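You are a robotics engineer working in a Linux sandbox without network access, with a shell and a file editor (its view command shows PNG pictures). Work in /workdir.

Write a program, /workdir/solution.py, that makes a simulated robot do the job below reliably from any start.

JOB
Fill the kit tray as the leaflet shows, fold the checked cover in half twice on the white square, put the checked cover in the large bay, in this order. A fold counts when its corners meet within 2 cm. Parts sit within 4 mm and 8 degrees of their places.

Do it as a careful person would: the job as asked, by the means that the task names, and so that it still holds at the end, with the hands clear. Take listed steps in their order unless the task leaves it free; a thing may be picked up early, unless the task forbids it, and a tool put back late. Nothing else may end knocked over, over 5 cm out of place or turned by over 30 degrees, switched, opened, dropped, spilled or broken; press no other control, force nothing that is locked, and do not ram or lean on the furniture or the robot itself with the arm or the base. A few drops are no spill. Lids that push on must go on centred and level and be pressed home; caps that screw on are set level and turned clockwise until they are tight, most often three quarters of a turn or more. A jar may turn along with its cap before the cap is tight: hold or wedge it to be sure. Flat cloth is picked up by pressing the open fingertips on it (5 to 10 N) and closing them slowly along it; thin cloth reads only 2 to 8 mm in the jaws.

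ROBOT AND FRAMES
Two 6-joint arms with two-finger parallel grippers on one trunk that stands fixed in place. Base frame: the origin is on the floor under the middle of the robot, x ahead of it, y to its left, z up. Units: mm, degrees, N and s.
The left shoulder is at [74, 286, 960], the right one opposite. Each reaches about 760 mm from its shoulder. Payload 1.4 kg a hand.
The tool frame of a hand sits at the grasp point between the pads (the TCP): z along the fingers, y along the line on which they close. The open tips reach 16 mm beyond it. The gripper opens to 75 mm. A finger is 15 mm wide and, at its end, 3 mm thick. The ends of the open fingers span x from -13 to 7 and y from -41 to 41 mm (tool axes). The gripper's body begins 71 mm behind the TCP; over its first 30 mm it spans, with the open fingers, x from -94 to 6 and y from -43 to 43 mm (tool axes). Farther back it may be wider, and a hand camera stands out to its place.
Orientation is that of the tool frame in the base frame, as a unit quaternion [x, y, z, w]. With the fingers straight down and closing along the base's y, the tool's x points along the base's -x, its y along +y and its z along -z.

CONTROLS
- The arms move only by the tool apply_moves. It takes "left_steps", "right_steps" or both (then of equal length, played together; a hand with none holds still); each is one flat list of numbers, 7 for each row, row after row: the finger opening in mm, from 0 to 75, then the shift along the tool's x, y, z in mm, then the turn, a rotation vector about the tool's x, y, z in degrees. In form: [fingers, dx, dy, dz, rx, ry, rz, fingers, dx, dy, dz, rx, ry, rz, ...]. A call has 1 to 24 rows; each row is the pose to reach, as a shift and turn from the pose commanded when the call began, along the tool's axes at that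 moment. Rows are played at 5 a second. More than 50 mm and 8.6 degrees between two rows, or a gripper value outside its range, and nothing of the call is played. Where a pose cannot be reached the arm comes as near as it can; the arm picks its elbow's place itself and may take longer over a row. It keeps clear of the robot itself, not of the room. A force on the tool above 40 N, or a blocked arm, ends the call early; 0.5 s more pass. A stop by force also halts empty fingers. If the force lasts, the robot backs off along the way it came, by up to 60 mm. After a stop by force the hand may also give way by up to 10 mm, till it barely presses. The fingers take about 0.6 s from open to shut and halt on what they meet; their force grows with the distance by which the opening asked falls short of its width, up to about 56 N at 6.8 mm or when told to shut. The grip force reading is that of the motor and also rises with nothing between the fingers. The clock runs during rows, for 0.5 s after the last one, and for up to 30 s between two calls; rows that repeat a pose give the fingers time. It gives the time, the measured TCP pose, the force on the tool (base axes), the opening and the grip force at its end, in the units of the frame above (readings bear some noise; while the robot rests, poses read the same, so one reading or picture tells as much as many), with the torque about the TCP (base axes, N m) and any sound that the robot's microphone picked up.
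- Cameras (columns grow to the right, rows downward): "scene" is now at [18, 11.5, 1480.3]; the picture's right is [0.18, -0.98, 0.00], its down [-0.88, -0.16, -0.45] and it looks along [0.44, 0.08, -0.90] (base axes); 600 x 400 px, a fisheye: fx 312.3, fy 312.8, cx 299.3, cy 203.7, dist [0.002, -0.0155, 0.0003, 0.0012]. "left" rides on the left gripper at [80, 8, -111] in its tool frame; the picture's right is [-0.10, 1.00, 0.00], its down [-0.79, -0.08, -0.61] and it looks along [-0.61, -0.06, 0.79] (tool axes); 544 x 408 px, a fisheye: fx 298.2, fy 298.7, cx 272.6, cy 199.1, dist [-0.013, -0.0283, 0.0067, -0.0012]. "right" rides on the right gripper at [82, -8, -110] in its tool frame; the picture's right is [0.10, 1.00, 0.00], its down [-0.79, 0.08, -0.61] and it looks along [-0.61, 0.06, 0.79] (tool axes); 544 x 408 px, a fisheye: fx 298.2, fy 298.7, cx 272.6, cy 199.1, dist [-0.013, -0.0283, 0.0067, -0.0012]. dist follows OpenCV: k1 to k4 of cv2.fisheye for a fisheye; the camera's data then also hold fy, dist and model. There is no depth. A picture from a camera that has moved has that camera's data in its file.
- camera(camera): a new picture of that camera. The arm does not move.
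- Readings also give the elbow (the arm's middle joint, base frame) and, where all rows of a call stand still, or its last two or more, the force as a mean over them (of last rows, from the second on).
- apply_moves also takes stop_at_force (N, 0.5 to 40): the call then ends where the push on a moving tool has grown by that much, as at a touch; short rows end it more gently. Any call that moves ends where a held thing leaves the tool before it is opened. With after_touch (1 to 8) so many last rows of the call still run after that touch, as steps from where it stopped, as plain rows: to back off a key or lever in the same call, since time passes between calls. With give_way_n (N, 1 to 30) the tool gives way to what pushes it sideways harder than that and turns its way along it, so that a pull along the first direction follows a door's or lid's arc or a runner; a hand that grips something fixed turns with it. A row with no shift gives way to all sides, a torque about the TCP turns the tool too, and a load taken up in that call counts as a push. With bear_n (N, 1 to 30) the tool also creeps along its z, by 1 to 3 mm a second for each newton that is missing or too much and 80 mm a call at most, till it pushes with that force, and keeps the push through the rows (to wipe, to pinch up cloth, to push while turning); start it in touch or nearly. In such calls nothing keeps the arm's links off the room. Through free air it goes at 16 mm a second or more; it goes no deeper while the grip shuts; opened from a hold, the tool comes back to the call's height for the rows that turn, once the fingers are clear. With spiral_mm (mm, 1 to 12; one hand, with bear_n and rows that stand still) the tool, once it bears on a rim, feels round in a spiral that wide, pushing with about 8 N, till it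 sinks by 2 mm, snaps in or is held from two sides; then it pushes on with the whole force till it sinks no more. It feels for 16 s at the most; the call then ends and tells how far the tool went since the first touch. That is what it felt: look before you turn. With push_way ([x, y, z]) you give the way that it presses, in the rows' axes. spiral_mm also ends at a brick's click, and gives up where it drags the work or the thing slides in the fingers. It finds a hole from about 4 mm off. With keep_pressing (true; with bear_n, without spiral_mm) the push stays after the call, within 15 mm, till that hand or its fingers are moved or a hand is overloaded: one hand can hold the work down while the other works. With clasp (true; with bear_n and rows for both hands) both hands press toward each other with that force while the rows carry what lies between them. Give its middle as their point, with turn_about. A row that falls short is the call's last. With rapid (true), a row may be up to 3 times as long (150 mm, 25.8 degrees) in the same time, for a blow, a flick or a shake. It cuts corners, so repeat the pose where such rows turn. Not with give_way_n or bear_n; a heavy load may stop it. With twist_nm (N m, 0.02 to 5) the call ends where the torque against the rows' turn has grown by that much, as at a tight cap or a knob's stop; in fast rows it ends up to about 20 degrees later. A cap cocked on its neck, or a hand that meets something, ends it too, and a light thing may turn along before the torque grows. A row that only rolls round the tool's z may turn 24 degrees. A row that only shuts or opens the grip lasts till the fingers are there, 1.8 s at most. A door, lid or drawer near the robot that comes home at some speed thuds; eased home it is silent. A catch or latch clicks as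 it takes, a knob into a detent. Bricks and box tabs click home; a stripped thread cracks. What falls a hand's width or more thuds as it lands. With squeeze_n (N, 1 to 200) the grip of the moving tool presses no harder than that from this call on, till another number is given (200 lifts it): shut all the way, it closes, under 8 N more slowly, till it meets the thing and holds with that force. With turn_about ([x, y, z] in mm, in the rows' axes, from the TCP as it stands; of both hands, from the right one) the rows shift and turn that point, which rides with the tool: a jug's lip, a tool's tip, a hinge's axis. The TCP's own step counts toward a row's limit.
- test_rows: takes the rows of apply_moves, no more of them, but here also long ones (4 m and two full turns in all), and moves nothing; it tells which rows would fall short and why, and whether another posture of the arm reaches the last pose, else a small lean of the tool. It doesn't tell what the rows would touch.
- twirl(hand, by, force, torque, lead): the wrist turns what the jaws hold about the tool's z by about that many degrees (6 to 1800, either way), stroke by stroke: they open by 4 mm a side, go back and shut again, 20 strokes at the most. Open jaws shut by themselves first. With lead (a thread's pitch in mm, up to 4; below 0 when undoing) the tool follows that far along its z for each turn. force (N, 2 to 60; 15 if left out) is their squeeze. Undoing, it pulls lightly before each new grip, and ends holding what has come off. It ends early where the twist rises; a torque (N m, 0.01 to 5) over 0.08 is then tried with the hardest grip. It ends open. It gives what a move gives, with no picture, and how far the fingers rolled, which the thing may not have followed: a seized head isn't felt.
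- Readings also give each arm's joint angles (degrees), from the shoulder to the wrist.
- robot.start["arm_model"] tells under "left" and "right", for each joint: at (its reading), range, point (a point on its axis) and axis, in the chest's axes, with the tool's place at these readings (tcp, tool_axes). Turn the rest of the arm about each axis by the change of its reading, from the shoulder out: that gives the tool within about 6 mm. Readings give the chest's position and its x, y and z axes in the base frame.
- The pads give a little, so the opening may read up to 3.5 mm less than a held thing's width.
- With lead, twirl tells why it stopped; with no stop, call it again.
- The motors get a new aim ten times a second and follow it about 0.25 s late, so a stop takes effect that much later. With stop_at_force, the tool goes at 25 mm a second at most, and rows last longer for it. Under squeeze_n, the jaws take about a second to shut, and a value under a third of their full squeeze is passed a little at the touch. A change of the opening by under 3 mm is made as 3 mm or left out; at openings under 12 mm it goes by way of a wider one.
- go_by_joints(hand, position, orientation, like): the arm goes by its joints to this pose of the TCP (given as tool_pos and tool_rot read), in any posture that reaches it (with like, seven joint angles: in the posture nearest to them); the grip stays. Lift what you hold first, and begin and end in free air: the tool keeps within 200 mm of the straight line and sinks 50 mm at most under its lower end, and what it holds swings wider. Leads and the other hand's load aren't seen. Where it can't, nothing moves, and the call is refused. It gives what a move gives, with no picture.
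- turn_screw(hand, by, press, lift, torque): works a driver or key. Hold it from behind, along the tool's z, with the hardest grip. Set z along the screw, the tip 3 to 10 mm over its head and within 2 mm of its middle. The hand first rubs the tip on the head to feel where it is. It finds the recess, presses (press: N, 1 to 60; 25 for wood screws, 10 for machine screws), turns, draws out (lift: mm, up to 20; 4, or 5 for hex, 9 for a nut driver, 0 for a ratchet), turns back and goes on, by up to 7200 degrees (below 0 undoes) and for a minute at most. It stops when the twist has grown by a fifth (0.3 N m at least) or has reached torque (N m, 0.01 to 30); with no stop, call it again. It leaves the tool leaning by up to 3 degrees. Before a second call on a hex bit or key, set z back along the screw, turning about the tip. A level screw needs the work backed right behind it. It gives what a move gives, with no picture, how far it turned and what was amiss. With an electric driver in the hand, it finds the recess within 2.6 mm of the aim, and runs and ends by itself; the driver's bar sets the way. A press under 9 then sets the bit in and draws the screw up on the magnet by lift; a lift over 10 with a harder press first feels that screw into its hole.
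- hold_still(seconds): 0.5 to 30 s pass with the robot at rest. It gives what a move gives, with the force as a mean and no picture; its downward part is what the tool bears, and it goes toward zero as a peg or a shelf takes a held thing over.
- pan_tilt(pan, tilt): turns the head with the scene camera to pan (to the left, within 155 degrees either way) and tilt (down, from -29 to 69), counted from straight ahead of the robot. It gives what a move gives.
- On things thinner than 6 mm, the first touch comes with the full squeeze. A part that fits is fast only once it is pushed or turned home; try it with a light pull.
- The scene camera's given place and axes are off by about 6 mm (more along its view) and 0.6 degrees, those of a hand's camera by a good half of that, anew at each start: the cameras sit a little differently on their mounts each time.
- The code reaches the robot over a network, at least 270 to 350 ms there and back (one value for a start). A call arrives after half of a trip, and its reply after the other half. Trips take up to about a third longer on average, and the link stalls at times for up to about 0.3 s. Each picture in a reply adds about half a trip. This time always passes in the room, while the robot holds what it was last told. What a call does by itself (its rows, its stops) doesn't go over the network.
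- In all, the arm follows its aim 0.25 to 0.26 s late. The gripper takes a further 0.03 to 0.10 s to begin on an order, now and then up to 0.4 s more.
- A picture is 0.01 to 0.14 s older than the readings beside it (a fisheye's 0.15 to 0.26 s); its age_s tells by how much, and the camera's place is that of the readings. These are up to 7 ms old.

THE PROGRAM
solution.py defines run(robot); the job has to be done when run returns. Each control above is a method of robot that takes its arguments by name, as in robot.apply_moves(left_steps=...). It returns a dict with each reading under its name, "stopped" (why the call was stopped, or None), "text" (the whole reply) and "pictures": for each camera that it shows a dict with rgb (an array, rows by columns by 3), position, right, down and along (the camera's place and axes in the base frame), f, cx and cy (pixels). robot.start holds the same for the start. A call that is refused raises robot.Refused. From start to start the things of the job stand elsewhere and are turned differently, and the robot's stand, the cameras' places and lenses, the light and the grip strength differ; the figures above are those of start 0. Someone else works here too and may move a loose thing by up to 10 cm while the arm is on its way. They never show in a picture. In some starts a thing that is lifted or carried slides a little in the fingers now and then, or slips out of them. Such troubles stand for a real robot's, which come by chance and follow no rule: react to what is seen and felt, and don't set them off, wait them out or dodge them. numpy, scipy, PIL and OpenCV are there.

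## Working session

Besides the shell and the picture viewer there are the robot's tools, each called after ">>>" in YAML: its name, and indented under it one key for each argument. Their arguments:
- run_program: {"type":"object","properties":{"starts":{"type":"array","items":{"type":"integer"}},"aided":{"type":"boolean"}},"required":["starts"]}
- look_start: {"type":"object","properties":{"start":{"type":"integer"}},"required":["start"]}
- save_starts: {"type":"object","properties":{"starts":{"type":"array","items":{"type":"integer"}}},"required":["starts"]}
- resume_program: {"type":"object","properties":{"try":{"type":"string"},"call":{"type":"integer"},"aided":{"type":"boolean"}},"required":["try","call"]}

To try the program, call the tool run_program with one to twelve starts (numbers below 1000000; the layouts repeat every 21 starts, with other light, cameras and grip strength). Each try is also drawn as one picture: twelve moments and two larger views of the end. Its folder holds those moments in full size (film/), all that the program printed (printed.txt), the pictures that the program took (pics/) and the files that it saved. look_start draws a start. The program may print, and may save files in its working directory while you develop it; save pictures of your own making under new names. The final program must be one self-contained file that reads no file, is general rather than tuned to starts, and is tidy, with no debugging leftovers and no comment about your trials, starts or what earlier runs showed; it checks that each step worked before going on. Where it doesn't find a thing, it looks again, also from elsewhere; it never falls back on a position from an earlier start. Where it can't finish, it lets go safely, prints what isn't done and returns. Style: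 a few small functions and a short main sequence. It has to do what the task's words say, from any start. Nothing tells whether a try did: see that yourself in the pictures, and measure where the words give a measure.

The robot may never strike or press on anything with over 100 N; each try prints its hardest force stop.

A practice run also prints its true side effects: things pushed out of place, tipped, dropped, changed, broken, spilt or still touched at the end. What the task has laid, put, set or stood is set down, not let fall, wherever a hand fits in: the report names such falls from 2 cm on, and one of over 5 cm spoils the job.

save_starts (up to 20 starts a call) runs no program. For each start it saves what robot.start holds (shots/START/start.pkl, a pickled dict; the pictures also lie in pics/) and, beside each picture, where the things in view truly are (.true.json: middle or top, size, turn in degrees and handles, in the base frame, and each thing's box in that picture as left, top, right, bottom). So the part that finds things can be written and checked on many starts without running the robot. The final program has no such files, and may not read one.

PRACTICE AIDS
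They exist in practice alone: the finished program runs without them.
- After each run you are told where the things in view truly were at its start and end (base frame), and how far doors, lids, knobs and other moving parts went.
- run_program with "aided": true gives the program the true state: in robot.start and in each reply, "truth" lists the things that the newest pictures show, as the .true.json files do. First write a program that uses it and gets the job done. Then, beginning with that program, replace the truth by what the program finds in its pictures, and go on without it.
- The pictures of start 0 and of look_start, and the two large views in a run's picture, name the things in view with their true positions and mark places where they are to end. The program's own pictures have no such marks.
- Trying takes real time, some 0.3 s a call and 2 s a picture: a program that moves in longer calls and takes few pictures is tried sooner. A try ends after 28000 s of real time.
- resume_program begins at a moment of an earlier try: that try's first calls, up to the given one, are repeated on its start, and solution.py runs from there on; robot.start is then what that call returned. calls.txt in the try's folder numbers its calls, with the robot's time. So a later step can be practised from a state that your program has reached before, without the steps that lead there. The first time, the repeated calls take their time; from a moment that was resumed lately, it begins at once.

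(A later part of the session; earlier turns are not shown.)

```bash
cd /workdir; cat src/a_geometry.py src/e_arm.py
```

```text
"""Fill the kit tray, fold the checked cover twice and lay it in the large bay."""
from functools import lru_cache
from itertools import product

import cv2
import numpy as np
from scipy import ndimage
from scipy.optimize import least_squares
from scipy.spatial.distance import cdist
from scipy.spatial.transform import Rotation

TABLE = 740.0
UP = np.array([0.0, 0.0, 1.0])


class Trouble(Exception):
    """A step did not work out."""


# ---------------------------------------------------------------- geometry

def turn(vector):
    return Rotation.from_rotvec(vector, degrees=True).as_matrix()


def turn_of(matrix):
    return Rotation.from_matrix(matrix).as_rotvec(degrees=True)


def about(axis, degrees):
    c, s = np.cos(np.radians(degrees)), np.sin(np.radians(degrees))
    i, j = (axis + 1) % 3, (axis + 2) % 3
    m = np.zeros(np.shape(c) + (3, 3))
    m[..., axis, axis], m[..., i, i], m[..., i, j], m[..., j, i], m[..., j, j] = 1, c, -s, s, c
    return m


def dot(a, b):
    return (a * b).sum(-1)


def norm(v):
    return np.linalg.norm(v, axis=-1)


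def unit(v):
    return v / (norm(v)[..., None] + 1e-12)


def heading(v):
    return np.degrees(np.arctan2(v[..., 1], v[..., 0]))


def wrap(degrees):
    return (degrees + 180) % 360 - 180


def at(xy, height=0.0):
    """The point that lies so high over the table at xy."""
    return np.array([xy[0], xy[1], TABLE + height])


DOWN = np.diag([-1.0, 1.0, -1.0])


def facing(yaw, tilt=0.0):
    """Fingers down, jaws level, the hand's camera looking toward yaw and the tips leaning that way by tilt."""
    return about(2, yaw) @ about(1, -tilt) @ DOWN


# ---------------------------------------------------------------- kinematics

SHOULDER = {'left': np.array([60.0, 300.0, 960.0]), 'right': np.array([60.0, -300.0, 960.0])}
WRIST = np.array([44.0, 0.0, 166.3])
UPPER_ARM, FOREARM = 264.0, np.array([245.0, 0.0, 60.0])
LOWEST = np.array([-115.0, -60.0, 20.0, -85.0, -85.0, -114.0])
HIGHEST = np.array([115.0, 114.0, 165.0, 85.0, 85.0, 114.0])


def links(q):
    """Elbow, wrist and TCP from the shoulder, and the tool's axes, at the joint angles q (or at many such)."""
    yaw, lift, bend, pitch, side, roll = np.moveaxis(q, -1, 0)
    r = about(2, yaw)
    elbow = 20 * r[..., 0] + (r @ about(1, lift))[..., 2] * UPPER_ARM
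    wrist = elbow + r @ about(1, lift + bend - 90) @ FOREARM
    r = r @ about(1, lift + bend + pitch - 180)
    tool = r @ about(0, side) @ about(2, roll) @ DOWN
    return elbow, wrist, wrist - 74 * r[..., 2] + tool @ WRIST, tool


def solve(p, r):
    """The joint angles that put the TCP at p from the shoulder; a straight arm where it is too far."""
    w = p - r @ WRIST
    yaw = heading(w)
    m = about(2, -yaw) @ r @ DOWN
    pitch, side, roll = np.degrees([np.arctan2(m[..., 0, 2], m[..., 2, 2]), -np.arcsin(np.clip(m[..., 1, 2], -1, 1)),
                                    np.arctan2(m[..., 1, 0], m[..., 1, 1])])
    out, up = norm(w[..., :2]) - 20 + 74 * np.sin(np.radians(pitch)), w[..., 2] + 74 * np.cos(np.radians(pitch))
    fore = norm(FOREARM)
    bend = np.arccos(np.clip((out ** 2 + up ** 2 - UPPER_ARM ** 2 - fore ** 2) / (2 * UPPER_ARM * fore), -1, 1))
    lift = np.degrees(np.arctan2(out, up) - np.arctan2(fore * np.sin(bend), UPPER_ARM + fore * np.cos(bend)))
    elbow = np.degrees(bend + np.arctan2(FOREARM[2], FOREARM[0]))
    return np.stack([yaw, lift, elbow, pitch + 180 - lift - elbow, side, roll], -1)


def in_range(q, margin=0.0):
    return ((q > LOWEST + margin) & (q < HIGHEST - margin)).all(-1)


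# ---------------------------------------------------------------- the arms

SLACK = np.array([0.145, 0.055, 0.015, 0.03, 0.06, 0.05])
STIFFNESS = np.array([1.25, 1.25, 1.25, 0.18, 0.18, 0.18])  # N m per degree
# Joint offsets, shoulder shift, shoulder lean, sag and the camera's turn on its mount: as is usual, and how unsure.
USUAL_ERRORS = np.array([0] * 9 + [-0.1, -0.9] + [0.6] * 4 + [0] * 3, float)
ERROR_SPREAD = np.array([1, 1, 1, 3.5, 3.5, 3.5] + [15, 12, 5] + [0.35, 0.5] + [0.2] * 4 + [0.3] * 3)


def sag(q, errors):
    """How far each link truly stands from its motor's angle."""
    elbow, wrist, p, r = links(q)
    out = unit(wrist * [1, 1, 0])
    hand = p + r @ [-44, 0, -90]
    pitched = about(2, q[..., 0]) @ about(1, q[..., 1:4].sum(-1) - 180)
    arm = hand - wrist + 74 * pitched[..., 2]
    load = np.zeros(q.shape)
    load[..., 1] = dot(0.25 * elbow + 0.4 * wrist + 0.35 * hand, out) / 400
    load[..., 2] = dot(0.55 * wrist + 0.45 * hand - elbow, out) / 300
    load[..., 3] = dot(hand - wrist, out) / 100
    load[..., 4] = (arm[..., 0] * pitched[..., 1, 0] - arm[..., 1] * pitched[..., 0, 0]) / 100
    return errors[:6] + load * [0, *errors[11:15], 0]


def strain(q, force):
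    """How far beyond q the soft joints have to be aimed for the fingertips to push with this force."""
    _, _, p, r = links(q + np.degrees(0.001) * np.eye(7, 6))
    tips = p + 15 * r[..., 2]
    return (tips[:6] - tips[6]) @ force / STIFFNESS


class Arm:
    """One arm. q holds its joint angles as read; poses are true ones, by the calibration in errors and mount."""

    def __init__(self, robot, side, bench):
        self.robot, self.side, self.bench, self.base = robot, side, bench, SHOULDER[side]
        bench.arms.append(self)
        self.load = np.zeros((0, 4))
        self.errors = USUAL_ERRORS.copy()
        self.lag = np.zeros((2, 6))
        self.opening, self.q = 75.0, None
        self.read(robot.start)
        self.sent = p, r = links(self.q)[2:]
        view = View(robot.start['pictures'][side])
        self.mount = (view.p - self.base - p) @ r, r.T @ view.r

    def read(self, reply):
        self.reply = reply
        motors = solve(np.array(reply[self.side + '_tool_pos']) - self.base,
                       Rotation.from_quat(reply[self.side + '_tool_rot']).as_matrix())
        self.q = motors if self.q is None else np.clip(self.q, motors - SLACK, motors + SLACK)
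        self.width = reply[self.side + '_width']
        self.force = np.array(reply[self.side + '_wrist_force'])

    def pose(self, q=None):
        q = self.q if q is None else q
        p, r = links(q + sag(q, self.errors))[2:]
        lean = about(0, self.errors[9]) @ about(1, self.errors[10])
        return p @ lean.T + self.base + self.errors[6:9], lean @ r

    def angles(self, p, r):
        lean = about(0, self.errors[9]) @ about(1, self.errors[10])
        true = solve((p - self.base - self.errors[6:9]) @ lean, lean.T @ r)
        return true - sag(true - sag(true, self.errors), self.errors)

    def camera_pose(self, q=None):
        p, r = self.pose(q)
        return p + r @ self.mount[0], r @ turn(self.errors[15:]) @ self.mount[1]

    def look(self):
        view = View(self.robot.camera(camera=self.side)['pictures'][self.side])
        view.p, view.r = self.camera_pose()
        return view

    def line(self, p, r, step=40.0, count=None):
        p0, r0 = self.pose()
        spin = turn_of(r0.T @ r)
        n = count or int(max(1, np.ceil(norm(p - p0) / step), np.ceil(norm(spin) / 6)))
        return [(p0 + (p - p0) * k / n, r0 @ turn(spin * k / n)) for k in range(1, n + 1)]

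    def friction(self, q, way):
        """How far ahead of q each joint has to be aimed to move that way."""
        reach = norm(links(q)[2][:2])
        half = np.array([0.4, 0.42 + 0.00225 * reach, 0.87, 0.82, 0.82, 0.79])
        learnt = np.where(way > 0, self.lag[0], np.where(way < 0, self.lag[1], self.lag.mean(0)))
        return way * (half + SLACK) - [0, 0.15, 0.25, 0, 0, 0] + learnt

    def aims(self, path):
        """The joint angles to command so that the joints, which stick, follow the path."""
        held, ways = self.q, []
        for q in path:
            ways.append(np.sign(q - held) * (abs(q - held) > 0.12))
            held = np.where(ways[-1] != 0, q, held)
        for order in (1, -1):
            last = np.zeros(6)
            for way in ways[::order]:
                last = way[:] = np.where(way != 0, way, last)
        self.way = ways[-1]
        return [q + self.friction(q, way) for q, way in zip(path, ways)]

    def follow(self, path, opening=None, rest=1, learn=True, **options):
        aims = self.aims(path)
        play({self: aims + aims[-1:] * rest}, {self: opening}, **options)
        if learn:
            miss = np.clip(path[-1] - self.q, -0.8, 0.8)
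            self.lag[0] += 0.4 * miss * (self.way > 0)
            self.lag[1] += 0.4 * miss * (self.way < 0)

    def move(self, p, r, step=40.0, **options):
        self.follow([self.angles(*pose) for pose in self.line(p, r, step)], **options)

    def balls(self, q, opening=75.0, true=True):
        """Balls that cover hand and forearm: where they truly are, or where the robot's controller takes them to be."""
        elbow, wrist, p, r = links(q)
        p, r = self.pose(q) if true else (p + self.base, r)
        hand = hand_balls(opening)
        forearm = [(*(self.base + wrist + (elbow - wrist) * k), 45) for k in (0, 0.25, 0.5, 0.75)]
        return np.concatenate([np.column_stack([hand[:, :3] @ r.T + p, hand[:, 3]]), forearm])

    def room(self, q, opening=None, but=None):
        """How far the arm, with its load, stays from the things on the table at the joint angles q."""
        p, r = self.pose(q)
        load = np.column_stack([self.load[:, :3] @ r.T + p, self.load[:, 3]])
        balls = self.balls(q, self.opening if opening is None else opening)
        return self.bench.clearance(np.concatenate([balls, load]), but)

    def apart(self, q):
        """How far the arm stays from the other one at the joint angles q."""
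        return min(gap_between(self.balls(q), arm.balls(arm.q)) for arm in self.bench.arms if arm is not self)

    def reaches(self, q, margin=3.0):
        """Whether the joints can take these angles, clear of the robot's own body."""
        if not in_range(q, margin):
            return False
        x, y, z, radii = self.balls(q, true=False).T
        ledge, shoulder = np.max([x - 172, z - 862, abs(y) - 465], 0), np.hypot(x - 60, abs(y) - 300) - 60
        return bool((np.minimum(ledge, shoulder) > radii).all())

    def raised(self, q):
        """The same hand, higher up and not far out."""
        p, r = self.pose(q)
        out = (p - self.base) * [1, 1, 0]
        p = self.base + unit(out) * np.clip(norm(out), 300, 400) + UP * (max(p[2], TABLE + 190) - self.base[2])
        return np.clip(self.angles(p, r), LOWEST + 5, HIGHEST - 5)

    def travel(self, q, rest=1, **options):
        """Go to the joint angles q by the shortest of some ways that keeps clear of the things on the table."""
        up, over = self.raised(self.q), self.raised(q)

        def room(x):
            return min(self.room(x), self.apart(x))
        wanted = min(30, room(self.q) - 2, room(q) - 2)
        ways = []
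        for stops in ([q], [over, q], [up, q], [up, over, q]):
            path = [self.q]
            for stop in stops:
                path += list(np.linspace(path[-1], stop, int(abs(stop - path[-1]).max() / 4) + 2)[1:])
            ways.append((min(room(x) - 20 * (not self.reaches(x, -3)) for x in path[1:]), path[1:]))
            if ways[-1][0] >= wanted:
                break
        self.follow(max(ways, key=lambda way: way[0])[1], rest=rest, **options)

    def park(self):
        side = np.sign(self.base[1])
        q = self.angles(np.array([240, 610 * side, 990]), facing(50 * side, 12))
        if abs(q - self.q).max() > 4:
            self.travel(q)

    def settle(self, p, r, within=0.8, tries=4, **options):
        """Move to the pose, and again while the joints stick too far from it."""
        for _ in range(tries):
            self.move(p, r, rest=2, **options)
            if norm(self.pose()[0] - p) < within or self.reply['stopped']:
                break

    def reset_aim(self):
        """Command the pose that the arm is in, so that it is known again what the next rows count from."""
        self.sent = p, r = links(self.q)[2:]
        try:
            self.read(self.robot.go_by_joints(hand=self.side, position=(p + self.base).tolist(),
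                                              orientation=Rotation.from_matrix(r).as_quat().tolist(),
                                              like=list(self.reply[self.side + '_joint angles'])))
        except self.robot.Refused:
            pass


def play(aims, openings, **options):
    """Send the arms' aims, of equal count, as rows; steps that are too long for a row are divided."""
    arms = list(aims)
    rows = {arm: [] for arm in arms}
    last = {arm: arm.sent for arm in arms}
    for k in range(len(aims[arms[0]])):
        goal = {arm: links(aims[arm][k])[2:] for arm in arms}
        spin = {arm: turn_of(last[arm][1].T @ goal[arm][1]) for arm in arms}
        n = int(max(max(norm(goal[arm][0] - last[arm][0]) / 49, norm(spin[arm]) / 8.4) for arm in arms)) + 1
        for arm in arms:
            opening = openings.get(arm)
            if opening is not None:
                arm.opening = float(opening[min(k, len(opening) - 1)] if np.ndim(opening) else opening)
            p, r = last[arm]
            rows[arm] += [(p + (goal[arm][0] - p) * i / n, r @ turn(spin[arm] * i / n), arm.opening)
                          for i in range(1, n + 1)]
        last = goal
    for first in range(0, len(rows[arms[0]]), 24):
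        steps = {}
        for arm in arms:
            p0, r0 = arm.sent
            chunk = rows[arm][first:first + 24]
            steps[arm.side + '_steps'] = [float(x) for p, r, opening in chunk
                                          for x in (opening, *(p - p0) @ r0, *turn_of(r0.T @ r))]
            arm.sent = chunk[-1][:2]
        reply = arms[0].robot.apply_moves(**steps, **options)
        for arm in arms:
            arm.read(reply)
            if reply['stopped']:
                arm.sent = links(arm.q)[2:]
            elif arm.side + ' hand out of reach' in reply['text']:
                arm.reset_aim()
        if reply['stopped']:
            break
    return reply
```

```bash
cd /workdir; cat src/h_cloth.py
```

```text
# ---------------------------------------------------------------- moves on cloth

def tip_pose(spot, r):
    """The tool's pose, turned by r, at which the lowest part of the shut fingertips is at spot."""
    return spot - np.clip(-40 * r[..., 2:, 0], -7, 7) * r[..., 0] - 15.5 * r[..., 2], r


def pad_pose(spot, r, opening=0.0):
    """The tool's pose, rolled on its side by r, at which the end of the lower pad is at spot."""
    return spot - 15.5 * r[:, 2] + np.sign(r[2, 1]) * r[:, 1] * opening / 2, r


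def rolled(way, roll, tilt):
    """The hand with its camera toward the robot, tilted outward, and rolled so that its fingers lean toward way."""
    return turn(np.cross(way, UP) * roll) @ facing(heading(way) - 90 * np.sign(way[1]), tilt)


def leaning(arm, p, r):
    """The joint angles for the pose, leant outward about the fingertips no more than the arm's reach needs."""
    way = heading(p - arm.base)
    rs = about(2, way) @ about(1, -np.arange(0, 56, 2)) @ about(2, -way) @ r
    qs = arm.angles(p + 15.5 * (r - rs)[..., 2], rs)
    return qs[in_range(qs, 4).argmax()]


def between(keys, step):
    """Rows at most step apart on the straight lines through the keys."""
    keys = np.array(keys, float)
    return [row for a, b in zip(keys, keys[1:]) for row in np.linspace(a, b, int(norm(b - a) / step) + 2)[1:]]


def trace(arm, poses, opening=None, rest=1):
    arm.follow([leaning(arm, *pose) for pose in poses], opening, rest, learn=False)


def carry(poses, step, rest=2):
    """Take the hands, in step with each other, in straight lines to their poses."""
    count = max(len(arm.line(*pose, step)) for arm, pose in poses.items())
    aims = {arm: arm.aims([arm.angles(*x) for x in arm.line(*pose, count=count)]) for arm, pose in poses.items()}
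    play({arm: rows + rows[-1:] * rest for arm, rows in aims.items()}, {})


def hover(poses, opening):
    for arm, (p, r) in list(poses.items())[::-1]:
        arm.travel(leaning(arm, p + 55 * UP, r), opening=opening)


def press(poses, force):
    """Come down from the hover and press the fingertips on the cloth. Gives the aims that keep them pressed."""
    carry({arm: (p + 14 * UP, r) for arm, (p, r) in poses.items()}, 15)
    aims = {}
    for arm, (p, r) in poses.items():
        arm.settle(p + 7 * UP, r, 1.5, 2)
        path = [arm.angles(p + height * UP, r) for height in (3, 1, 0)]
        rows = arm.aims(path)
        aims[arm] = rows + [rows[-1] + share * strain(path[-1], -force * UP) for share in (0.5, 1, 1)]
    play(aims, {})
    return {arm: rows[-1] for arm, rows in aims.items()}


def close_slowly(aims, width=0.0):
    """Close the fingers to width while the arms keep their aims; cloth that gives makes the robot stop on the way."""
    for _ in range(4):
        start = max(min(arm.width, arm.opening) for arm in aims)
        widths = np.maximum(width, np.arange(start - 4, min(start, width) - 12, -4))
        if not play({arm: [aim] * len(widths) for arm, aim in aims.items()}, dict.fromkeys(aims, widths))['stopped']:
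            break


def holding(arms):
    return all(0.8 < arm.width < 12 for arm in arms)


def let_go(arms):
    """Open the upright fingers by and by and draw them up out of the cloth."""
    poses = {arm: arm.pose() for arm in arms}
    play({arm: arm.aims([leaning(arm, p + height * UP, r) for height in (0, 0, 1, 5, 20, 45, 85, 85)])
          for arm, (p, r) in poses.items()}, {arm: [arm.width + gap for gap in (4, 10, 18, 22)] for arm in arms})


def raise_tent(arm, spot, way, gather=36.0):
    """Push all layers at spot together into a tent whose ridge runs along way, and leave it standing."""
    p, r = min((tip_pose(spot, facing(heading(sense * way), tilt)) for tilt in (0, 15) for sense in (1, -1)),
               key=lambda pose: not arm.reaches(arm.angles(*pose), 8))
    hover({arm: (p, r)}, 74.0)
    close_slowly(press({arm: (p, r)}, 10.0), 74.0 - gather)
    arm.move(p + 9 * UP, r, rest=2)
    trace(arm, [(p + height * UP, r) for height in (9, 9, 12, 30, 55, 80)], opening=62.0)


def slide_under(arm, mouth, way, r, opening, depth):
    """Slide the lower finger along way into the tent's mouth and shut the other one on it."""
    def pose(ahead, height, width=opening):
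        return pad_pose(mouth + ahead * way + height * UP, r, width)
    arm.travel(leaning(arm, *pose(-30, 60)), opening=opening)
    arm.move(*pose(-22, 14), 15)
    arm.settle(*pose(-18, 5), 1.2, 3)
    arm.move(*pose(depth, 5), 5, rest=2)
    widths = np.linspace(opening, 0, 9)[1:]
    aims = arm.aims([arm.angles(*pose(depth, 15 - 10 * width / opening, width)) for width in widths])
    play({arm: aims}, {arm: widths})
    close_slowly({arm: aims[-1]})
    return holding([arm])


def slide_out(arm, way, reach):
    """Open the rolled hand and draw its lower finger out from under the cloth, toward way by reach at most."""
    p, r = arm.pose()
    steps = [(0, 0, 6), (0, -2, 12), (0, -3, 18), (.1, -3, 22), (.3, -2, 22), (.55, 1, 22), (.8, 9, 22), (1, 35, 22),
             (1, 80, 22)]
    trace(arm, [pad_pose(p + 15.5 * r[:, 2] + share * reach * way + height * UP, r, width - 2)
                for share, height, width in steps], [width for *_, width in steps])


# ---------------------------------------------------------------- the first fold

def holds(arm, spots, ridges):
    """Ways to pinch up a ridge at the first spot and take it through the others: cost, poses and joint angles.

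    The hand leans outward no more than the arm's reach needs, at the first spot with its jaws level."""
    skew, flip = np.array(list(product(range(-36, 49, 12), (0, 180)))).T[..., None, None]
    spots, leans = np.array(spots)[:, None], np.arange(0, 53, 4)
    yaw = np.array(ridges)[:, None] + flip + skew
    way = np.where(np.arange(len(spots))[:, None] > 0, heading(spots - arm.base), yaw)
    p, r = tip_pose(spots, about(2, way) @ about(1, -leans) @ about(2, -way) @ facing(yaw))
    qs = arm.angles(p + 4 * UP, r)
    usable = in_range(qs, 4)
    found = []
    for k in np.flatnonzero(usable.any(2).all(1)):
        least = k, np.arange(len(spots)), usable[k].argmax(1)
        slant = leans[least[2]]
        if abs(np.diff(qs[least], axis=0)).max() < 120 and all(arm.reaches(q) and arm.room(q, 40.0) > 1 for q in qs[least]):
            found.append(((skew[k].item() / 15) ** 2 + (slant[0] / 25) ** 2 + (slant.max() / 40) ** 2,
                          list(zip(p[least], r[least])), [arm.balls(q) for q in qs[least]]))
    return found


def plan_first_fold(bench, corners, grips):
    """The cost and the poses by which both hands take the cover up across its middle and trail it down double."""
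    ridge, span, plans = heading(grips[0] - grips[1]), norm(grips[0] - grips[1]), [(np.inf, None)]
    for x, aside in product((365, 385, 345, 325, 305), (20, -10)):
        if x < bench.square[0] - 105 or x + 175 > bench.leaflet[0] + LEAFLET[0, 0]:
            continue
        options = []
        for arm, grip, side in zip(bench.arms, grips, (1, -1)):
            end = at([x - 68, bench.square[1] + aside + side * span / 2])
            run = [end + [ahead, 0, height] for ahead, height in ((232, 166), (180, 135), (128, 105), (0, 6))]
            options.append(holds(arm, [grip, grip + 168 * UP, *run], [ridge] * 2 + [90] * 4))
        plans += [(a[0] + b[0] + abs(x - 365) / 60 + (aside < 0) * 0.3, dict(zip(bench.arms, (a[1], b[1]))))
                  for a, b in product(*options) if all(gap_between(*pair) > 22 for pair in zip(a[2], b[2]))]
    return min(plans, key=lambda plan: plan[0])


def side_grips(corners, cover=None):
    """Where to pinch the flat cover: just inside the middles of its left and right edge."""
    a, b, c, d = max((np.roll(corners, k, 0) for k in range(4)), key=lambda k: (k[1] - k[0])[0])
    ahead = unit(b - a + c - d)
    left, middle = np.cross(UP, ahead), corners.mean(0) + ahead
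    return [(cover.crossing(middle, side * left) if cover else middle + 151 * side * left) - 14 * side * left for side in (1, -1)]


def drag_nearer(bench, cover):
    """Draw the flat cover toward the right arm, under the left hand's fingertips."""
    arm = bench.arms[0]
    shift = at(bench.square) + [-30, -25, 0] - cover.middle
    corner = max(cover.corners, key=lambda corner: corner @ unit(shift))
    p, r = tip_pose(corner + 45 * unit(cover.middle - corner), facing(heading(shift) + 90))
    hover({arm: (p, r)}, 30.0)
    press({arm: (p, r)}, 6.0)
    path = [arm.angles(spot, r) for spot in between([p, p + shift], 6)]
    play({arm: [aim + strain(q, -6 * UP + 3 * unit(shift)) for aim, q in zip(arm.aims(path), path)]}, {})
    trace(arm, [(arm.pose()[0] + height * UP, r) for height in (3, 15, 45, 80)])


def fold_first(bench, plan):
    grip, lifted, start, *run = [dict(zip(plan, poses)) for poses in zip(*plan.values())]
    hover(grip, 40.0)
    close_slowly(press(grip, 7.0))
    held = holding(plan)
    if held:
        carry({arm: (p + 30 * UP, r) for arm, (p, r) in grip.items()}, 10)
        held = holding(plan)
    if held:
        carry(lifted, 13, rest=3)
        carry(start, 25, rest=5)
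        for poses in run:
            carry(poses, 12, rest=2 * (poses is run[-1]))
    else:
        carry({arm: (p + 5 * UP, r) for arm, (p, r) in grip.items()}, 10)
    let_go(plan)
    return held
```

```bash
cd /workdir; cat src/b_vision.py src/c_cover.py src/d_bench.py src/f_calibrate.py
```

```text
# ---------------------------------------------------------------- pictures

class View:
    """A fisheye picture and the pose (p, r) of its camera. red and blue are logs of their ratio to green."""

    def __init__(self, picture):
        self.rgb = np.asarray(picture['rgb'], np.float32)
        self.p = np.array(picture['position'], float)
        self.r = Rotation.from_matrix(np.array([picture[k] for k in ('right', 'down', 'along')]).T).as_matrix()
        self.focal = np.array([picture['f'], picture['fy']])
        self.centre = np.array([picture['cx'], picture['cy']])
        self.dist = np.array(picture['dist'])
        self.soft = cv2.GaussianBlur(self.rgb, (0, 0), 0.7)
        red, green, blue = np.moveaxis(np.log(self.soft + 6), 2, 0)
        self.red, self.blue, self.light = red - green, blue - green, self.soft.max(2)

    def stretch(self, angle):
        s, k = angle * angle, self.dist
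        return 1 + s * (k[0] + s * (k[1] + s * (k[2] + s * k[3])))

    def pixels(self, points):
        """Where points in the camera's own axes show."""
        off = np.hypot(points[..., 0], points[..., 1]) + 1e-9
        angle = np.minimum(np.arctan2(off, points[..., 2]), 1.4)
        return points[..., :2] * (angle * self.stretch(angle) / off)[..., None] * self.focal + self.centre

    def own(self, points):
        return (np.asarray(points, float) - self.p) @ self.r

    def project(self, points):
        return self.pixels(self.own(points))

    def rays(self, pixels):
        m = (np.asarray(pixels, float) - self.centre) / self.focal
        angle = off = norm(m) + 1e-9
        for _ in range(6):
            angle = off / self.stretch(angle)
        return np.concatenate([m * (np.sin(angle) / off)[..., None], np.cos(angle)[..., None]], -1) @ self.r.T

    def on_level(self, pixels, height):
        rays = self.rays(pixels)
        return self.p + rays * ((TABLE + height - self.p[2]) / rays[..., 2])[..., None]


def sample(image, pixels):
    """The image at the pixels; zero outside it."""
    flat = pixels.astype(np.float32).reshape(-1, pixels.shape[-2], 2)
    return cv2.remap(image, flat, None, cv2.INTER_LINEAR).reshape(pixels.shape[:-1] + image.shape[2:])


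def blur(image, sigma):
    return cv2.GaussianBlur(image.astype(np.float32), (0, 0), sigma)


def disc(radius):
    return cv2.getStructuringElement(cv2.MORPH_ELLIPSE, (2 * radius + 1, 2 * radius + 1))


def grow(mask, radius):
    return cv2.dilate(mask.astype(np.uint8), disc(radius)) > 0


def shrink(mask, radius):
    return cv2.erode(mask.astype(np.uint8), disc(radius)) > 0


def dark(view):
    """The robot's own dark grey, and the black corners of the picture."""
    rgb = blur(view.rgb, 1.2)
    top = rgb.max(2)
    return grow(shrink(((top - rgb.min(2) < 0.25 * top) & (top < 135)) | (top < 35), 1), 1)


def wood(view):
    return (view.red + view.blue < 0.08) & (view.red - view.blue > 0.33) & (view.red > 0) & (view.light > 50)


def table_red(view):
    return (view.red + view.blue > 0.1) & (view.red > 0.22) & (view.blue < 0.05)


def white(view):
    return (view.soft.min(2) > 0.7 * view.light) & (view.light > 115)


def teal(view):
    return (view.red < -0.28) & (abs(view.blue) < 0.3) & (view.light > 40)


# An outline is an array of samples: a point, a point farther along the edge and a point on its darker side.

def straight(a, b, outward, spacing=6.0):
    a, b = np.array(a, float), np.array(b, float)
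    n = max(2, int(norm(b - a) / spacing))
    points = a + (b - a) * ((np.arange(n) + 0.5) / n)[:, None]
    return np.stack([points, points + 0.2 * unit(b - a), points + 0.2 * np.array(outward)], 1)


def circle(centre, radius, outward=1, n=36):
    a = np.arange(n) * 2 * np.pi / n
    spokes = np.stack([np.cos(a), np.sin(a), 0 * a], 1)
    points = np.array(centre) + radius * spokes
    return np.stack([points, points + 0.2 * np.cross(UP, spokes), points + 0.2 * outward * spokes], 1)


def edge_points(view, shade, outline, span, usable):
    """For each sample, the sharpest fall of shade within span pixels across it: place, normal, whether found."""
    seen = view.pixels(outline)
    start, along = seen[:, 0], unit(seen[:, 1] - seen[:, 0])
    across = along[:, ::-1] * [-1, 1]
    across *= np.sign((across * (seen[:, 2] - start)).sum(1))[:, None]
    steps = np.arange(-span - 1, span + 1.01, 0.5)
    spots = start[:, None] + across[:, None] * steps[:, None]
    profile = sum(sample(shade, spots + k * along[:, None]) for k in (-1, 0, 1)) / 3
    fall = profile[:, :-2] - profile[:, 2:]
    best, rows = fall[:, 1:-1].argmax(1) + 1, np.arange(len(fall))
    before, peak, after = fall[rows, best - 1], fall[rows, best], fall[rows, best + 1]
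    offset = steps[best + 1] + 0.25 * (before - after) / np.minimum(before - 2 * peak + after, -1e-6)
    visible = sample(usable, start[None])[0] > 0.99
    return start + across * offset[:, None], across, visible & (peak >= np.maximum(before, after)) & (peak > 0.02), visible


def fit_outline(view, shade, model, spread, spans, usable):
    """Fit the numbers of model, zero to within spread, to the edges. Gives them and each sample's fit and sight."""
    x = np.zeros(len(spread))
    usable = usable.astype(np.float32)
    for span in spans:
        targets, across, found, visible = edge_points(view, shade, model(x), span, usable)

        def misses(y):
            return ((view.pixels(model(y)[:, 0]) - targets) * across).sum(1)
        slopes = np.stack([(misses(x + 0.01 * e) - misses(x)) / 0.01 for e in np.eye(len(x))], 1)
        for _ in range(4):
            miss = misses(x)
            weights = found / (1 + (miss / (0.25 * span)) ** 2) / span ** 2
            prior = 1 / np.array(spread, float) ** 2
            x = x - np.linalg.solve(slopes.T @ (slopes * weights[:, None]) + np.diag(prior),
                                    slopes.T @ (weights * miss) + prior * x)
    return x, found & (abs(misses(x)) < 0.8), visible


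def brightness(view):
    light = view.soft[..., 1] ** 1.5
    return light / (1.5 * blur(light, 12) + 10)


# ---------------------------------------------------------------- the tray

TRAY_HALF = np.array([100.0, 163.0])
WALL_TOP, CUP_TOP, PEG_TOP, FLOOR = 26.0, 19.0, 36.0, 5.0
WALLS = [((-98, -161), (-98, 161)), ((98, -161), (98, 161)), ((-98, -161), (98, -161)), ((-98, 161), (98, 161)),
         ((-98, 31), (98, 31))]
CUPS = [((0, 66), 13.8), ((-64, 66), 27.1), ((-64, 128), 24.95)]
PEGS = [(64, 128), (64, 66), (0, 128)]


def tray_outline(half=2.0):
    """Both edges of the light tops of the walls and cups, about the tray's middle on the table."""
    parts = []
    for a, b in WALLS:
        a, b = np.array([*a, WALL_TOP]), np.array([*b, WALL_TOP])
        along = unit(b - a)
        for side in (np.cross(UP, along), -np.cross(UP, along)):
            parts.append(straight(a + 4 * along + half * side, b - 4 * along + half * side, side))
    for centre, radius in CUPS:
        parts += [circle([*centre, CUP_TOP], radius + s * half, s) for s in (1, -1)]
    return np.concatenate(parts)


TRAY_EDGES, TRAY_RIDGES = tray_outline(), tray_outline(0.0)[::3, 0]


def fit_tray(view, p, r, spans, usable):
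    """Refine the tray's pose (p, r) in the camera's axes. Also gives the share and count of the edges that fit."""
    def model(x):
        return TRAY_EDGES @ (r @ turn(x[3:])).T + p + x[:3]
    x, good, visible = fit_outline(view, brightness(view), model, [30] * 3 + [8] * 3, spans, usable)
    return p + x[:3], r @ turn(x[3:]), good.sum() / max(visible.sum(), 1), good.sum()


def ridges(view, width):
    light = np.log(view.soft[..., 1] + 10)
    return np.minimum(cv2.morphologyEx(light, cv2.MORPH_TOPHAT, disc(width)), 0.2) * wood(view)


def search_tray(view, p, r, usable):
    """The tray's pose in a hand camera's axes, where the camera may point some degrees off."""
    ridge = blur(ridges(view, 5) * usable, 2.5)
    grid = np.arange(-9, 9.1, 0.75)
    guesses = []
    for roll in np.arange(-7.5, 7.6, 1.5):
        spins = turn([(a, b, roll) for a in grid for b in grid])
        scores = sample(ridge, view.pixels((TRAY_RIDGES @ r.T + p) @ spins.transpose(0, 2, 1))).sum(1)
        guesses += [(scores[i], spins[i]) for i in np.argsort(-scores)[:1]]
    guesses.sort(key=lambda guess: -guess[0])
    fits = [fit_tray(view, spin @ p, spin @ r, (6, 5, 4, 3, 2, 2), usable) for _, spin in guesses[:3]]
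    return max(fits, key=lambda fit: fit[3])


# ---------------------------------------------------------------- the table as the head sees it

SQUARE_HALF = 182.0
LEAFLET = np.array([[-96.0, -210, 0], [-96, 210, 0], [58, 210, 265], [58, -210, 265]])


def placed(points, place):
    """Points of a thing that stands on the table at place = (x, y, yaw)."""
    return points @ about(2, place[2]).T + at(place)


def rectangle(half_x, half_y, height=0.0):
    return np.array([[-half_x, -half_y, height], [-half_x, half_y, height], [half_x, half_y, height],
                     [half_x, -half_y, height]])


def border(corners, spacing=6.0):
    """The outline of a flat, light polygon."""
    middle = corners.mean(0)
    return np.concatenate([straight(a, b, unit((a + b) / 2 - middle), spacing)
                           for a, b in zip(corners, np.roll(corners, -1, 0))])


def scan(view, terms, low, high, steps):
    """The place (x, y, yaw) from low to high at which the terms (image, points) add up highest, and that sum."""
    low, high, steps = (np.array(a, float) for a in (low, high, steps))
    for _ in range(2):
        xs, ys, yaws = (np.arange(a, b + 1e-6, step) for a, b, step in zip(low, high, steps))
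        spots = np.stack(np.meshgrid(xs, ys, [TABLE], indexing='ij'), -1).reshape(-1, 1, 3)
        scores = np.array([sum(sample(image, view.project(spots + points @ about(2, yaw).T)).mean(1)
                               for image, points in terms) for yaw in yaws])
        i, j = np.unravel_index(scores.argmax(), scores.shape)
        best = np.array([*spots[j, 0, :2], yaws[i]])
        reach = steps * (high > low)
        low, high, steps = best - reach, best + reach, steps / 4
    return best, scores.max()


def scan_shape(view, inside, outside, corners, low, high, steps):
    """Find a polygon that has one thing just inside its border and another just outside."""
    rim = border(corners, 45)
    out = 70 * (rim[:, 2] - rim[:, 0])
    return scan(view, [(blur(inside, 1.5), rim[:, 0] - out), (blur(outside, 1.5), rim[:, 0] + out)], low, high, steps)


def scan_tray(view):
    return scan_shape(view, wood(view), ~wood(view), rectangle(*TRAY_HALF, 20), (180, -480, -24), (640, 160, 24),
                      (12, 12, 6))


def scan_table(view):
    """The places of the tray, the white square and the leaflet's stand."""
    tray, sure = scan_tray(view)
    square, surer = scan_shape(view, white(view) + 0.6 * grow(teal(view), 2), table_red(view),
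                               rectangle(SQUARE_HALF, SQUARE_HALF), (250, -100, -6), (620, 500, 6), (12, 12, 6))
    if min(sure, surer) < 1.2:
        raise Trouble('the tray or the white square is not in sight')
    leaflet, _ = scan_shape(view, white(view), ~white(view), LEAFLET, (square[0] + 200, -250, -6),
                            (square[0] + 500, 500, 6), (12, 12, 6))
    return tray, square, leaflet


def level_head(view, tray, square):
    """Correct the head camera's pose by the tray's and the square's edges. Gives the correction and both places."""
    edges = border(rectangle(SQUARE_HALF, SQUARE_HALF))

    def model(x):
        points = np.concatenate([placed(TRAY_EDGES[::2], tray + x[6:9]), placed(edges, square + x[9:])])
        return (points - view.p - x[:3]) @ turn(x[3:6]) @ view.r
    usable = ~grow(teal(view), 4) & ~grow(dark(view), 2)
    x, _, _ = fit_outline(view, brightness(view), model, [6, 6, 9, .6, .6, .6] + [10, 10, 2] * 2,
                          (3, 2, 2, 1.5, 1.5), usable)
    return x[:6], tray + x[6:9], square + x[9:]


# ---------------------------------------------------------------- the gripper in its own camera

def finger_outline(width):
    tip, knee, root = np.array([[6.7, 2.8, 14.4], [7.0, 7.4, -12.8], [7.0, 20.3, -44.0]])
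    inner, heel, back = np.array([[6.7, 0.0, 14.4], [-7.0, 0.1, 14.7], [-45.0, 0.8, -37.0]])
    edges = [(tip, knee, (0, -1, 0), 2.5), (knee, root, (0, -1, 0), 2.2), (inner, heel, (0, 1, 0), 2.5),
             (heel, back, (0, 1, 0), 3.5), (inner, tip, (-1, 0, -1), 0.7)]
    one = np.concatenate([straight(0.9 * a + 0.1 * b, 0.1 * a + 0.9 * b, side, step) for a, b, side, step in edges])
    one = one + [0, width / 2, 0]
    return np.concatenate([one, one * [1, -1, 1]])


def fit_mount(view, p, r, width):
    """Where the camera, given as (p, r) in the tool's axes, really sits, by the fingers' outline in its picture."""
    edges = finger_outline(width)
    shade = view.light / 150
    grid = np.arange(-12, 12.1, 1.5)
    shifts = np.stack(np.meshgrid(grid, grid, grid), -1).reshape(-1, 1, 3)
    soft, inward = blur(shade, 1.2), 6 * (edges[:, 2] - edges[:, 0])
    contrast = sum(s * sample(soft, view.pixels((edges[:, 0] - s * inward - p - shifts) @ r)) for s in (1, -1))
    p = p + shifts[np.minimum(contrast, 0.4).mean(1).argmax(), 0]
    x, good, _ = fit_outline(view, shade, lambda x: (edges - p - x[:3]) @ turn(x[3:]) @ r, [3] * 3 + [0.2] * 3,
                             (3, 2, 2, 2), np.ones(shade.shape))
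    return p + x[:3], good.mean()


# ---------------------------------------------------------------- finding the cover

def from_above(view, image, middle, half, step, height=2.0):
    """The image as it would show straight from above on a level round middle, and the places of its pixels."""
    offsets = np.arange(-half, half + 0.1, step)
    grid = at(middle, height) + np.stack(np.meshgrid(offsets, offsets, [0], indexing='ij'), -1)[:, :, 0]
    return sample(image.astype(np.float32), view.project(grid)), grid


class Cover:
    """The cover as it lies near middle: its outline, four corners (anticlockwise), sides and how well it fills them."""

    def __init__(self, view, middle):
        shade, grid = from_above(view, -view.red * (abs(view.blue) < 0.35), middle, 400, 1.5)
        mask = shrink(grow(shade > 0.19, 16), 16)
        contours = cv2.findContours(mask.astype(np.uint8), cv2.RETR_EXTERNAL, cv2.CHAIN_APPROX_NONE)[0]
        if not contours or max(map(cv2.contourArea, contours)) < 3000:
            raise Trouble('the cover is not in sight')
        columns, rows = max(contours, key=cv2.contourArea)[:, 0].T
        self.outline = grid[rows, columns] - 2 * UP
        flat = self.outline[:, :2].astype(np.float32)
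        box = np.array([at(xy) for xy in cv2.boxPoints(cv2.minAreaRect(flat))])
        self.middle = box.mean(0)
        box = np.array(sorted(box, key=lambda corner: heading(corner - self.middle)))
        self.sides = np.sort(norm(box[:2] - box[1:3]))
        self.filled = cv2.contourArea(flat) / self.sides.prod()
        self.corners = np.array([self.corner(box[k], box[k - 1], box[k - 3]) for k in range(4)])

    def corner(self, near, before, after):
        """Where the edges meet that run from near the one point toward the other two."""
        axes = unit(np.array([before, after]) - near)
        own = (self.outline - near) @ axes.T
        lines = []
        for along, across in (own.T, own.T[::-1]):
            edge = (along > across + 10) & (along < 75) & (across < 35)
            lines.append(np.polyfit(along[edge], across[edge], 1) if edge.sum() > 8 else (0, 0))
        (a, b), (c, d) = lines
        return near + np.linalg.solve([[-a, 1], [1, -c]], [b, d]) @ axes

    def crossing(self, point, way):
        """Where a line from a point within the cover leaves it."""
        offsets = self.outline - point
        edge = (abs(offsets @ np.cross(UP, way)) < 12) & (offsets @ way > 0)
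        return point + way * np.median(offsets[edge] @ way)


# ---------------------------------------------------------------- keeping clear

@lru_cache
def hand_balls(opening):
    """Balls (x, y, z, radius) that cover the fingers, the gripper's body and its camera, in the tool's axes."""
    levels, back, thick = np.array([[-62, -44, -37, -13, 15.5], [-94, -94, -46, -28, -8], [20.3, 20.3, 17, 7.4, 2.8]])
    balls = [(x, side * (opening / 2 + t), z, 0) for z in (15.5, 11, 6, 0, -6, -13, -21, -29, -37, -44, -62)
             for x in np.linspace(np.interp(z, levels, back), 7, 4) for t in (0, np.interp(z, levels, thick))
             for side in (1, -1)]
    balls += [(x, y, z, 10) for x in (-84, -60, -30, -4) for y in (-33, 0, 33) for z in (-68, -95)]
    balls += [(x, 0, -130, 14) for x in (15, 38, 61)]
    return np.array(balls + [(-44, 0, -125, 42), (-44, 0, -166, 40), (92, 0, -123, 23)], float)


def gap_between(a, b):
    return (cdist(a[:, :3], b[:, :3]) - a[:, 3:] - b[:, 3]).min()


class Bench:
    """What stands on the table: places (x, y, yaw) of the fixtures, and the parts by name."""

    def __init__(self, robot):
        self.robot, self.head_error = robot, np.zeros(6)
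        self.tray = self.square = self.leaflet = None
        self.parts, self.arms = {}, []

    def look(self):
        """The head's view of the table, with the arms out of its way."""
        for arm in self.arms:
            arm.park()
        view = View(self.robot.camera(camera='scene')['pictures']['scene'])
        view.p, view.r = view.p + self.head_error[:3], turn(self.head_error[3:]) @ view.r
        return view

    def posts(self, but):
        """Upright obstacles as rows (x, y of one end, x, y of the other, radius, height)."""
        shapes = [(a, b, 2, WALL_TOP) for a, b in WALLS] + [(c, c, radius + 2, CUP_TOP) for c, radius in CUPS]
        shapes += [(c, c, 5, PEG_TOP) for c in PEGS]
        posts = [(*placed(np.array([*a, 0]), self.tray)[:2], *placed(np.array([*b, 0]), self.tray)[:2], *size)
                 for a, b, *size in shapes]
        return np.array(posts + [part.post() for name, part in self.parts.items() if name != but], float)

    def clearance(self, balls, but=None):
        """The least room that the balls leave to the table and all on it but one part."""
        points, radii = balls[:, :3] - TABLE * UP, balls[:, 3]
        room = points[:, 2]
        if self.tray is not None:
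            posts = self.posts(but)
            offset, span = points[:, None, :2] - posts[:, :2], posts[:, 2:4] - posts[:, :2]
            share = np.clip((offset * span).sum(2) / ((span * span).sum(1) + 1e-9), 0, 1)
            beside, above = norm(offset - share[..., None] * span) - posts[:, 4], points[:, 2:] - posts[:, 5]
            gaps = np.where((beside > 0) & (above > 0), np.hypot(beside, above), np.maximum(beside, above))
            own = (balls[:, :3] - at(self.leaflet)) @ about(2, self.leaflet[2])
            front = (own - LEAFLET[0]) @ unit(np.cross(LEAFLET[3] - LEAFLET[0], [0, 1, 0]))
            stand = np.max([front, abs(own[:, 1]) - LEAFLET[1, 1], own[:, 2] - LEAFLET[2, 2]], 0)
            room = np.min([room, gaps.min(1), stand - 8], 0)
        return (room - radii).min()


# ---------------------------------------------------------------- calibration

def lookouts(arm, tray, count=9):
    """Joint angles, as unlike as can be, from which the hand's camera sees the tray from a safe height."""
    dice = np.random.default_rng(0)
    options = []
    for _ in range(1500):
        r = facing(dice.uniform(-120, 120), dice.uniform(-10, 35)) @ about(0, dice.uniform(-12, 12))
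        camera = placed(np.array([0, 50, 20]), tray) - r @ [-0.45, 0, 0.89] * dice.uniform(200, 380)
        p = camera - r @ arm.mount[0]
        farthest = tray[0] + (200 if p[1] < tray[1] - 80 else 110)
        if 875 < p[2] < 1050 and 270 < p[0] < farthest and camera[0] > 220 and camera[2] > 905:
            options.append(arm.angles(p, r))
    options = np.array([q for q in options if in_range(q, 12)])
    scaled = options * [2.5, 1, 1, 0.7, 0.7, 0.4]
    chosen = [norm(scaled - scaled.mean(0)).argmin()]
    while len(chosen) < count:
        chosen.append(norm(scaled[:, None] - scaled[chosen]).min(1).argmax())
    route = [chosen.pop(0)]
    while chosen:
        route.append(chosen.pop(norm(options[chosen] - options[route[-1]]).argmin()))
    return options[route]


def fit_errors(arm, sights, tray):
    """Set the arm's errors so that its camera sees the tray where it did. Gives the misses, in mm."""
    def misses(errors):
        arm.errors = errors
        rows = []
        for q, (p, r) in sights:
            camera, axes = arm.camera_pose(q)
            rows.append([*camera + axes @ p - at(tray), *5 * turn_of(axes @ r @ about(2, -tray[2]))])
        return np.array(rows)
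    fit = least_squares(lambda e: np.concatenate([misses(e).ravel() / 0.7, (e - USUAL_ERRORS) / ERROR_SPREAD]),
                        arm.errors, loss='soft_l1', x_scale=ERROR_SPREAD, ftol=1e-4)
    return norm(misses(fit.x))


def unhidden(view):
    usable = ~grow(dark(view), 3)
    usable[:3] = usable[-3:] = usable[:, :3] = usable[:, -3:] = False
    return usable


def calibrate(arm, tray):
    """Learn the arm's errors and its camera's mount from several looks at the tray. True if they agree."""
    sights, shots = [], []
    for q in lookouts(arm, tray):
        arm.travel(q, rest=3)
        view = arm.look()
        shots.append(view.rgb)
        p, r, share, count = search_tray(view, view.own(at(tray)), view.r.T @ about(2, tray[2]), unhidden(view))
        if share > 0.6 and count > 200:
            sights.append((arm.q, (p, r)))
            fit_errors(arm, sights, tray)
    view.light = blur(np.percentile(shots, 75, axis=0).max(2), 0.7)
    mount, share = fit_mount(view, *arm.mount, 75.0)
    if len(sights) < 6 or share < 0.6:
        return False
    arm.mount = mount, arm.mount[1]
    return np.sort(fit_errors(arm, sights, tray))[-2] < 3.5
```

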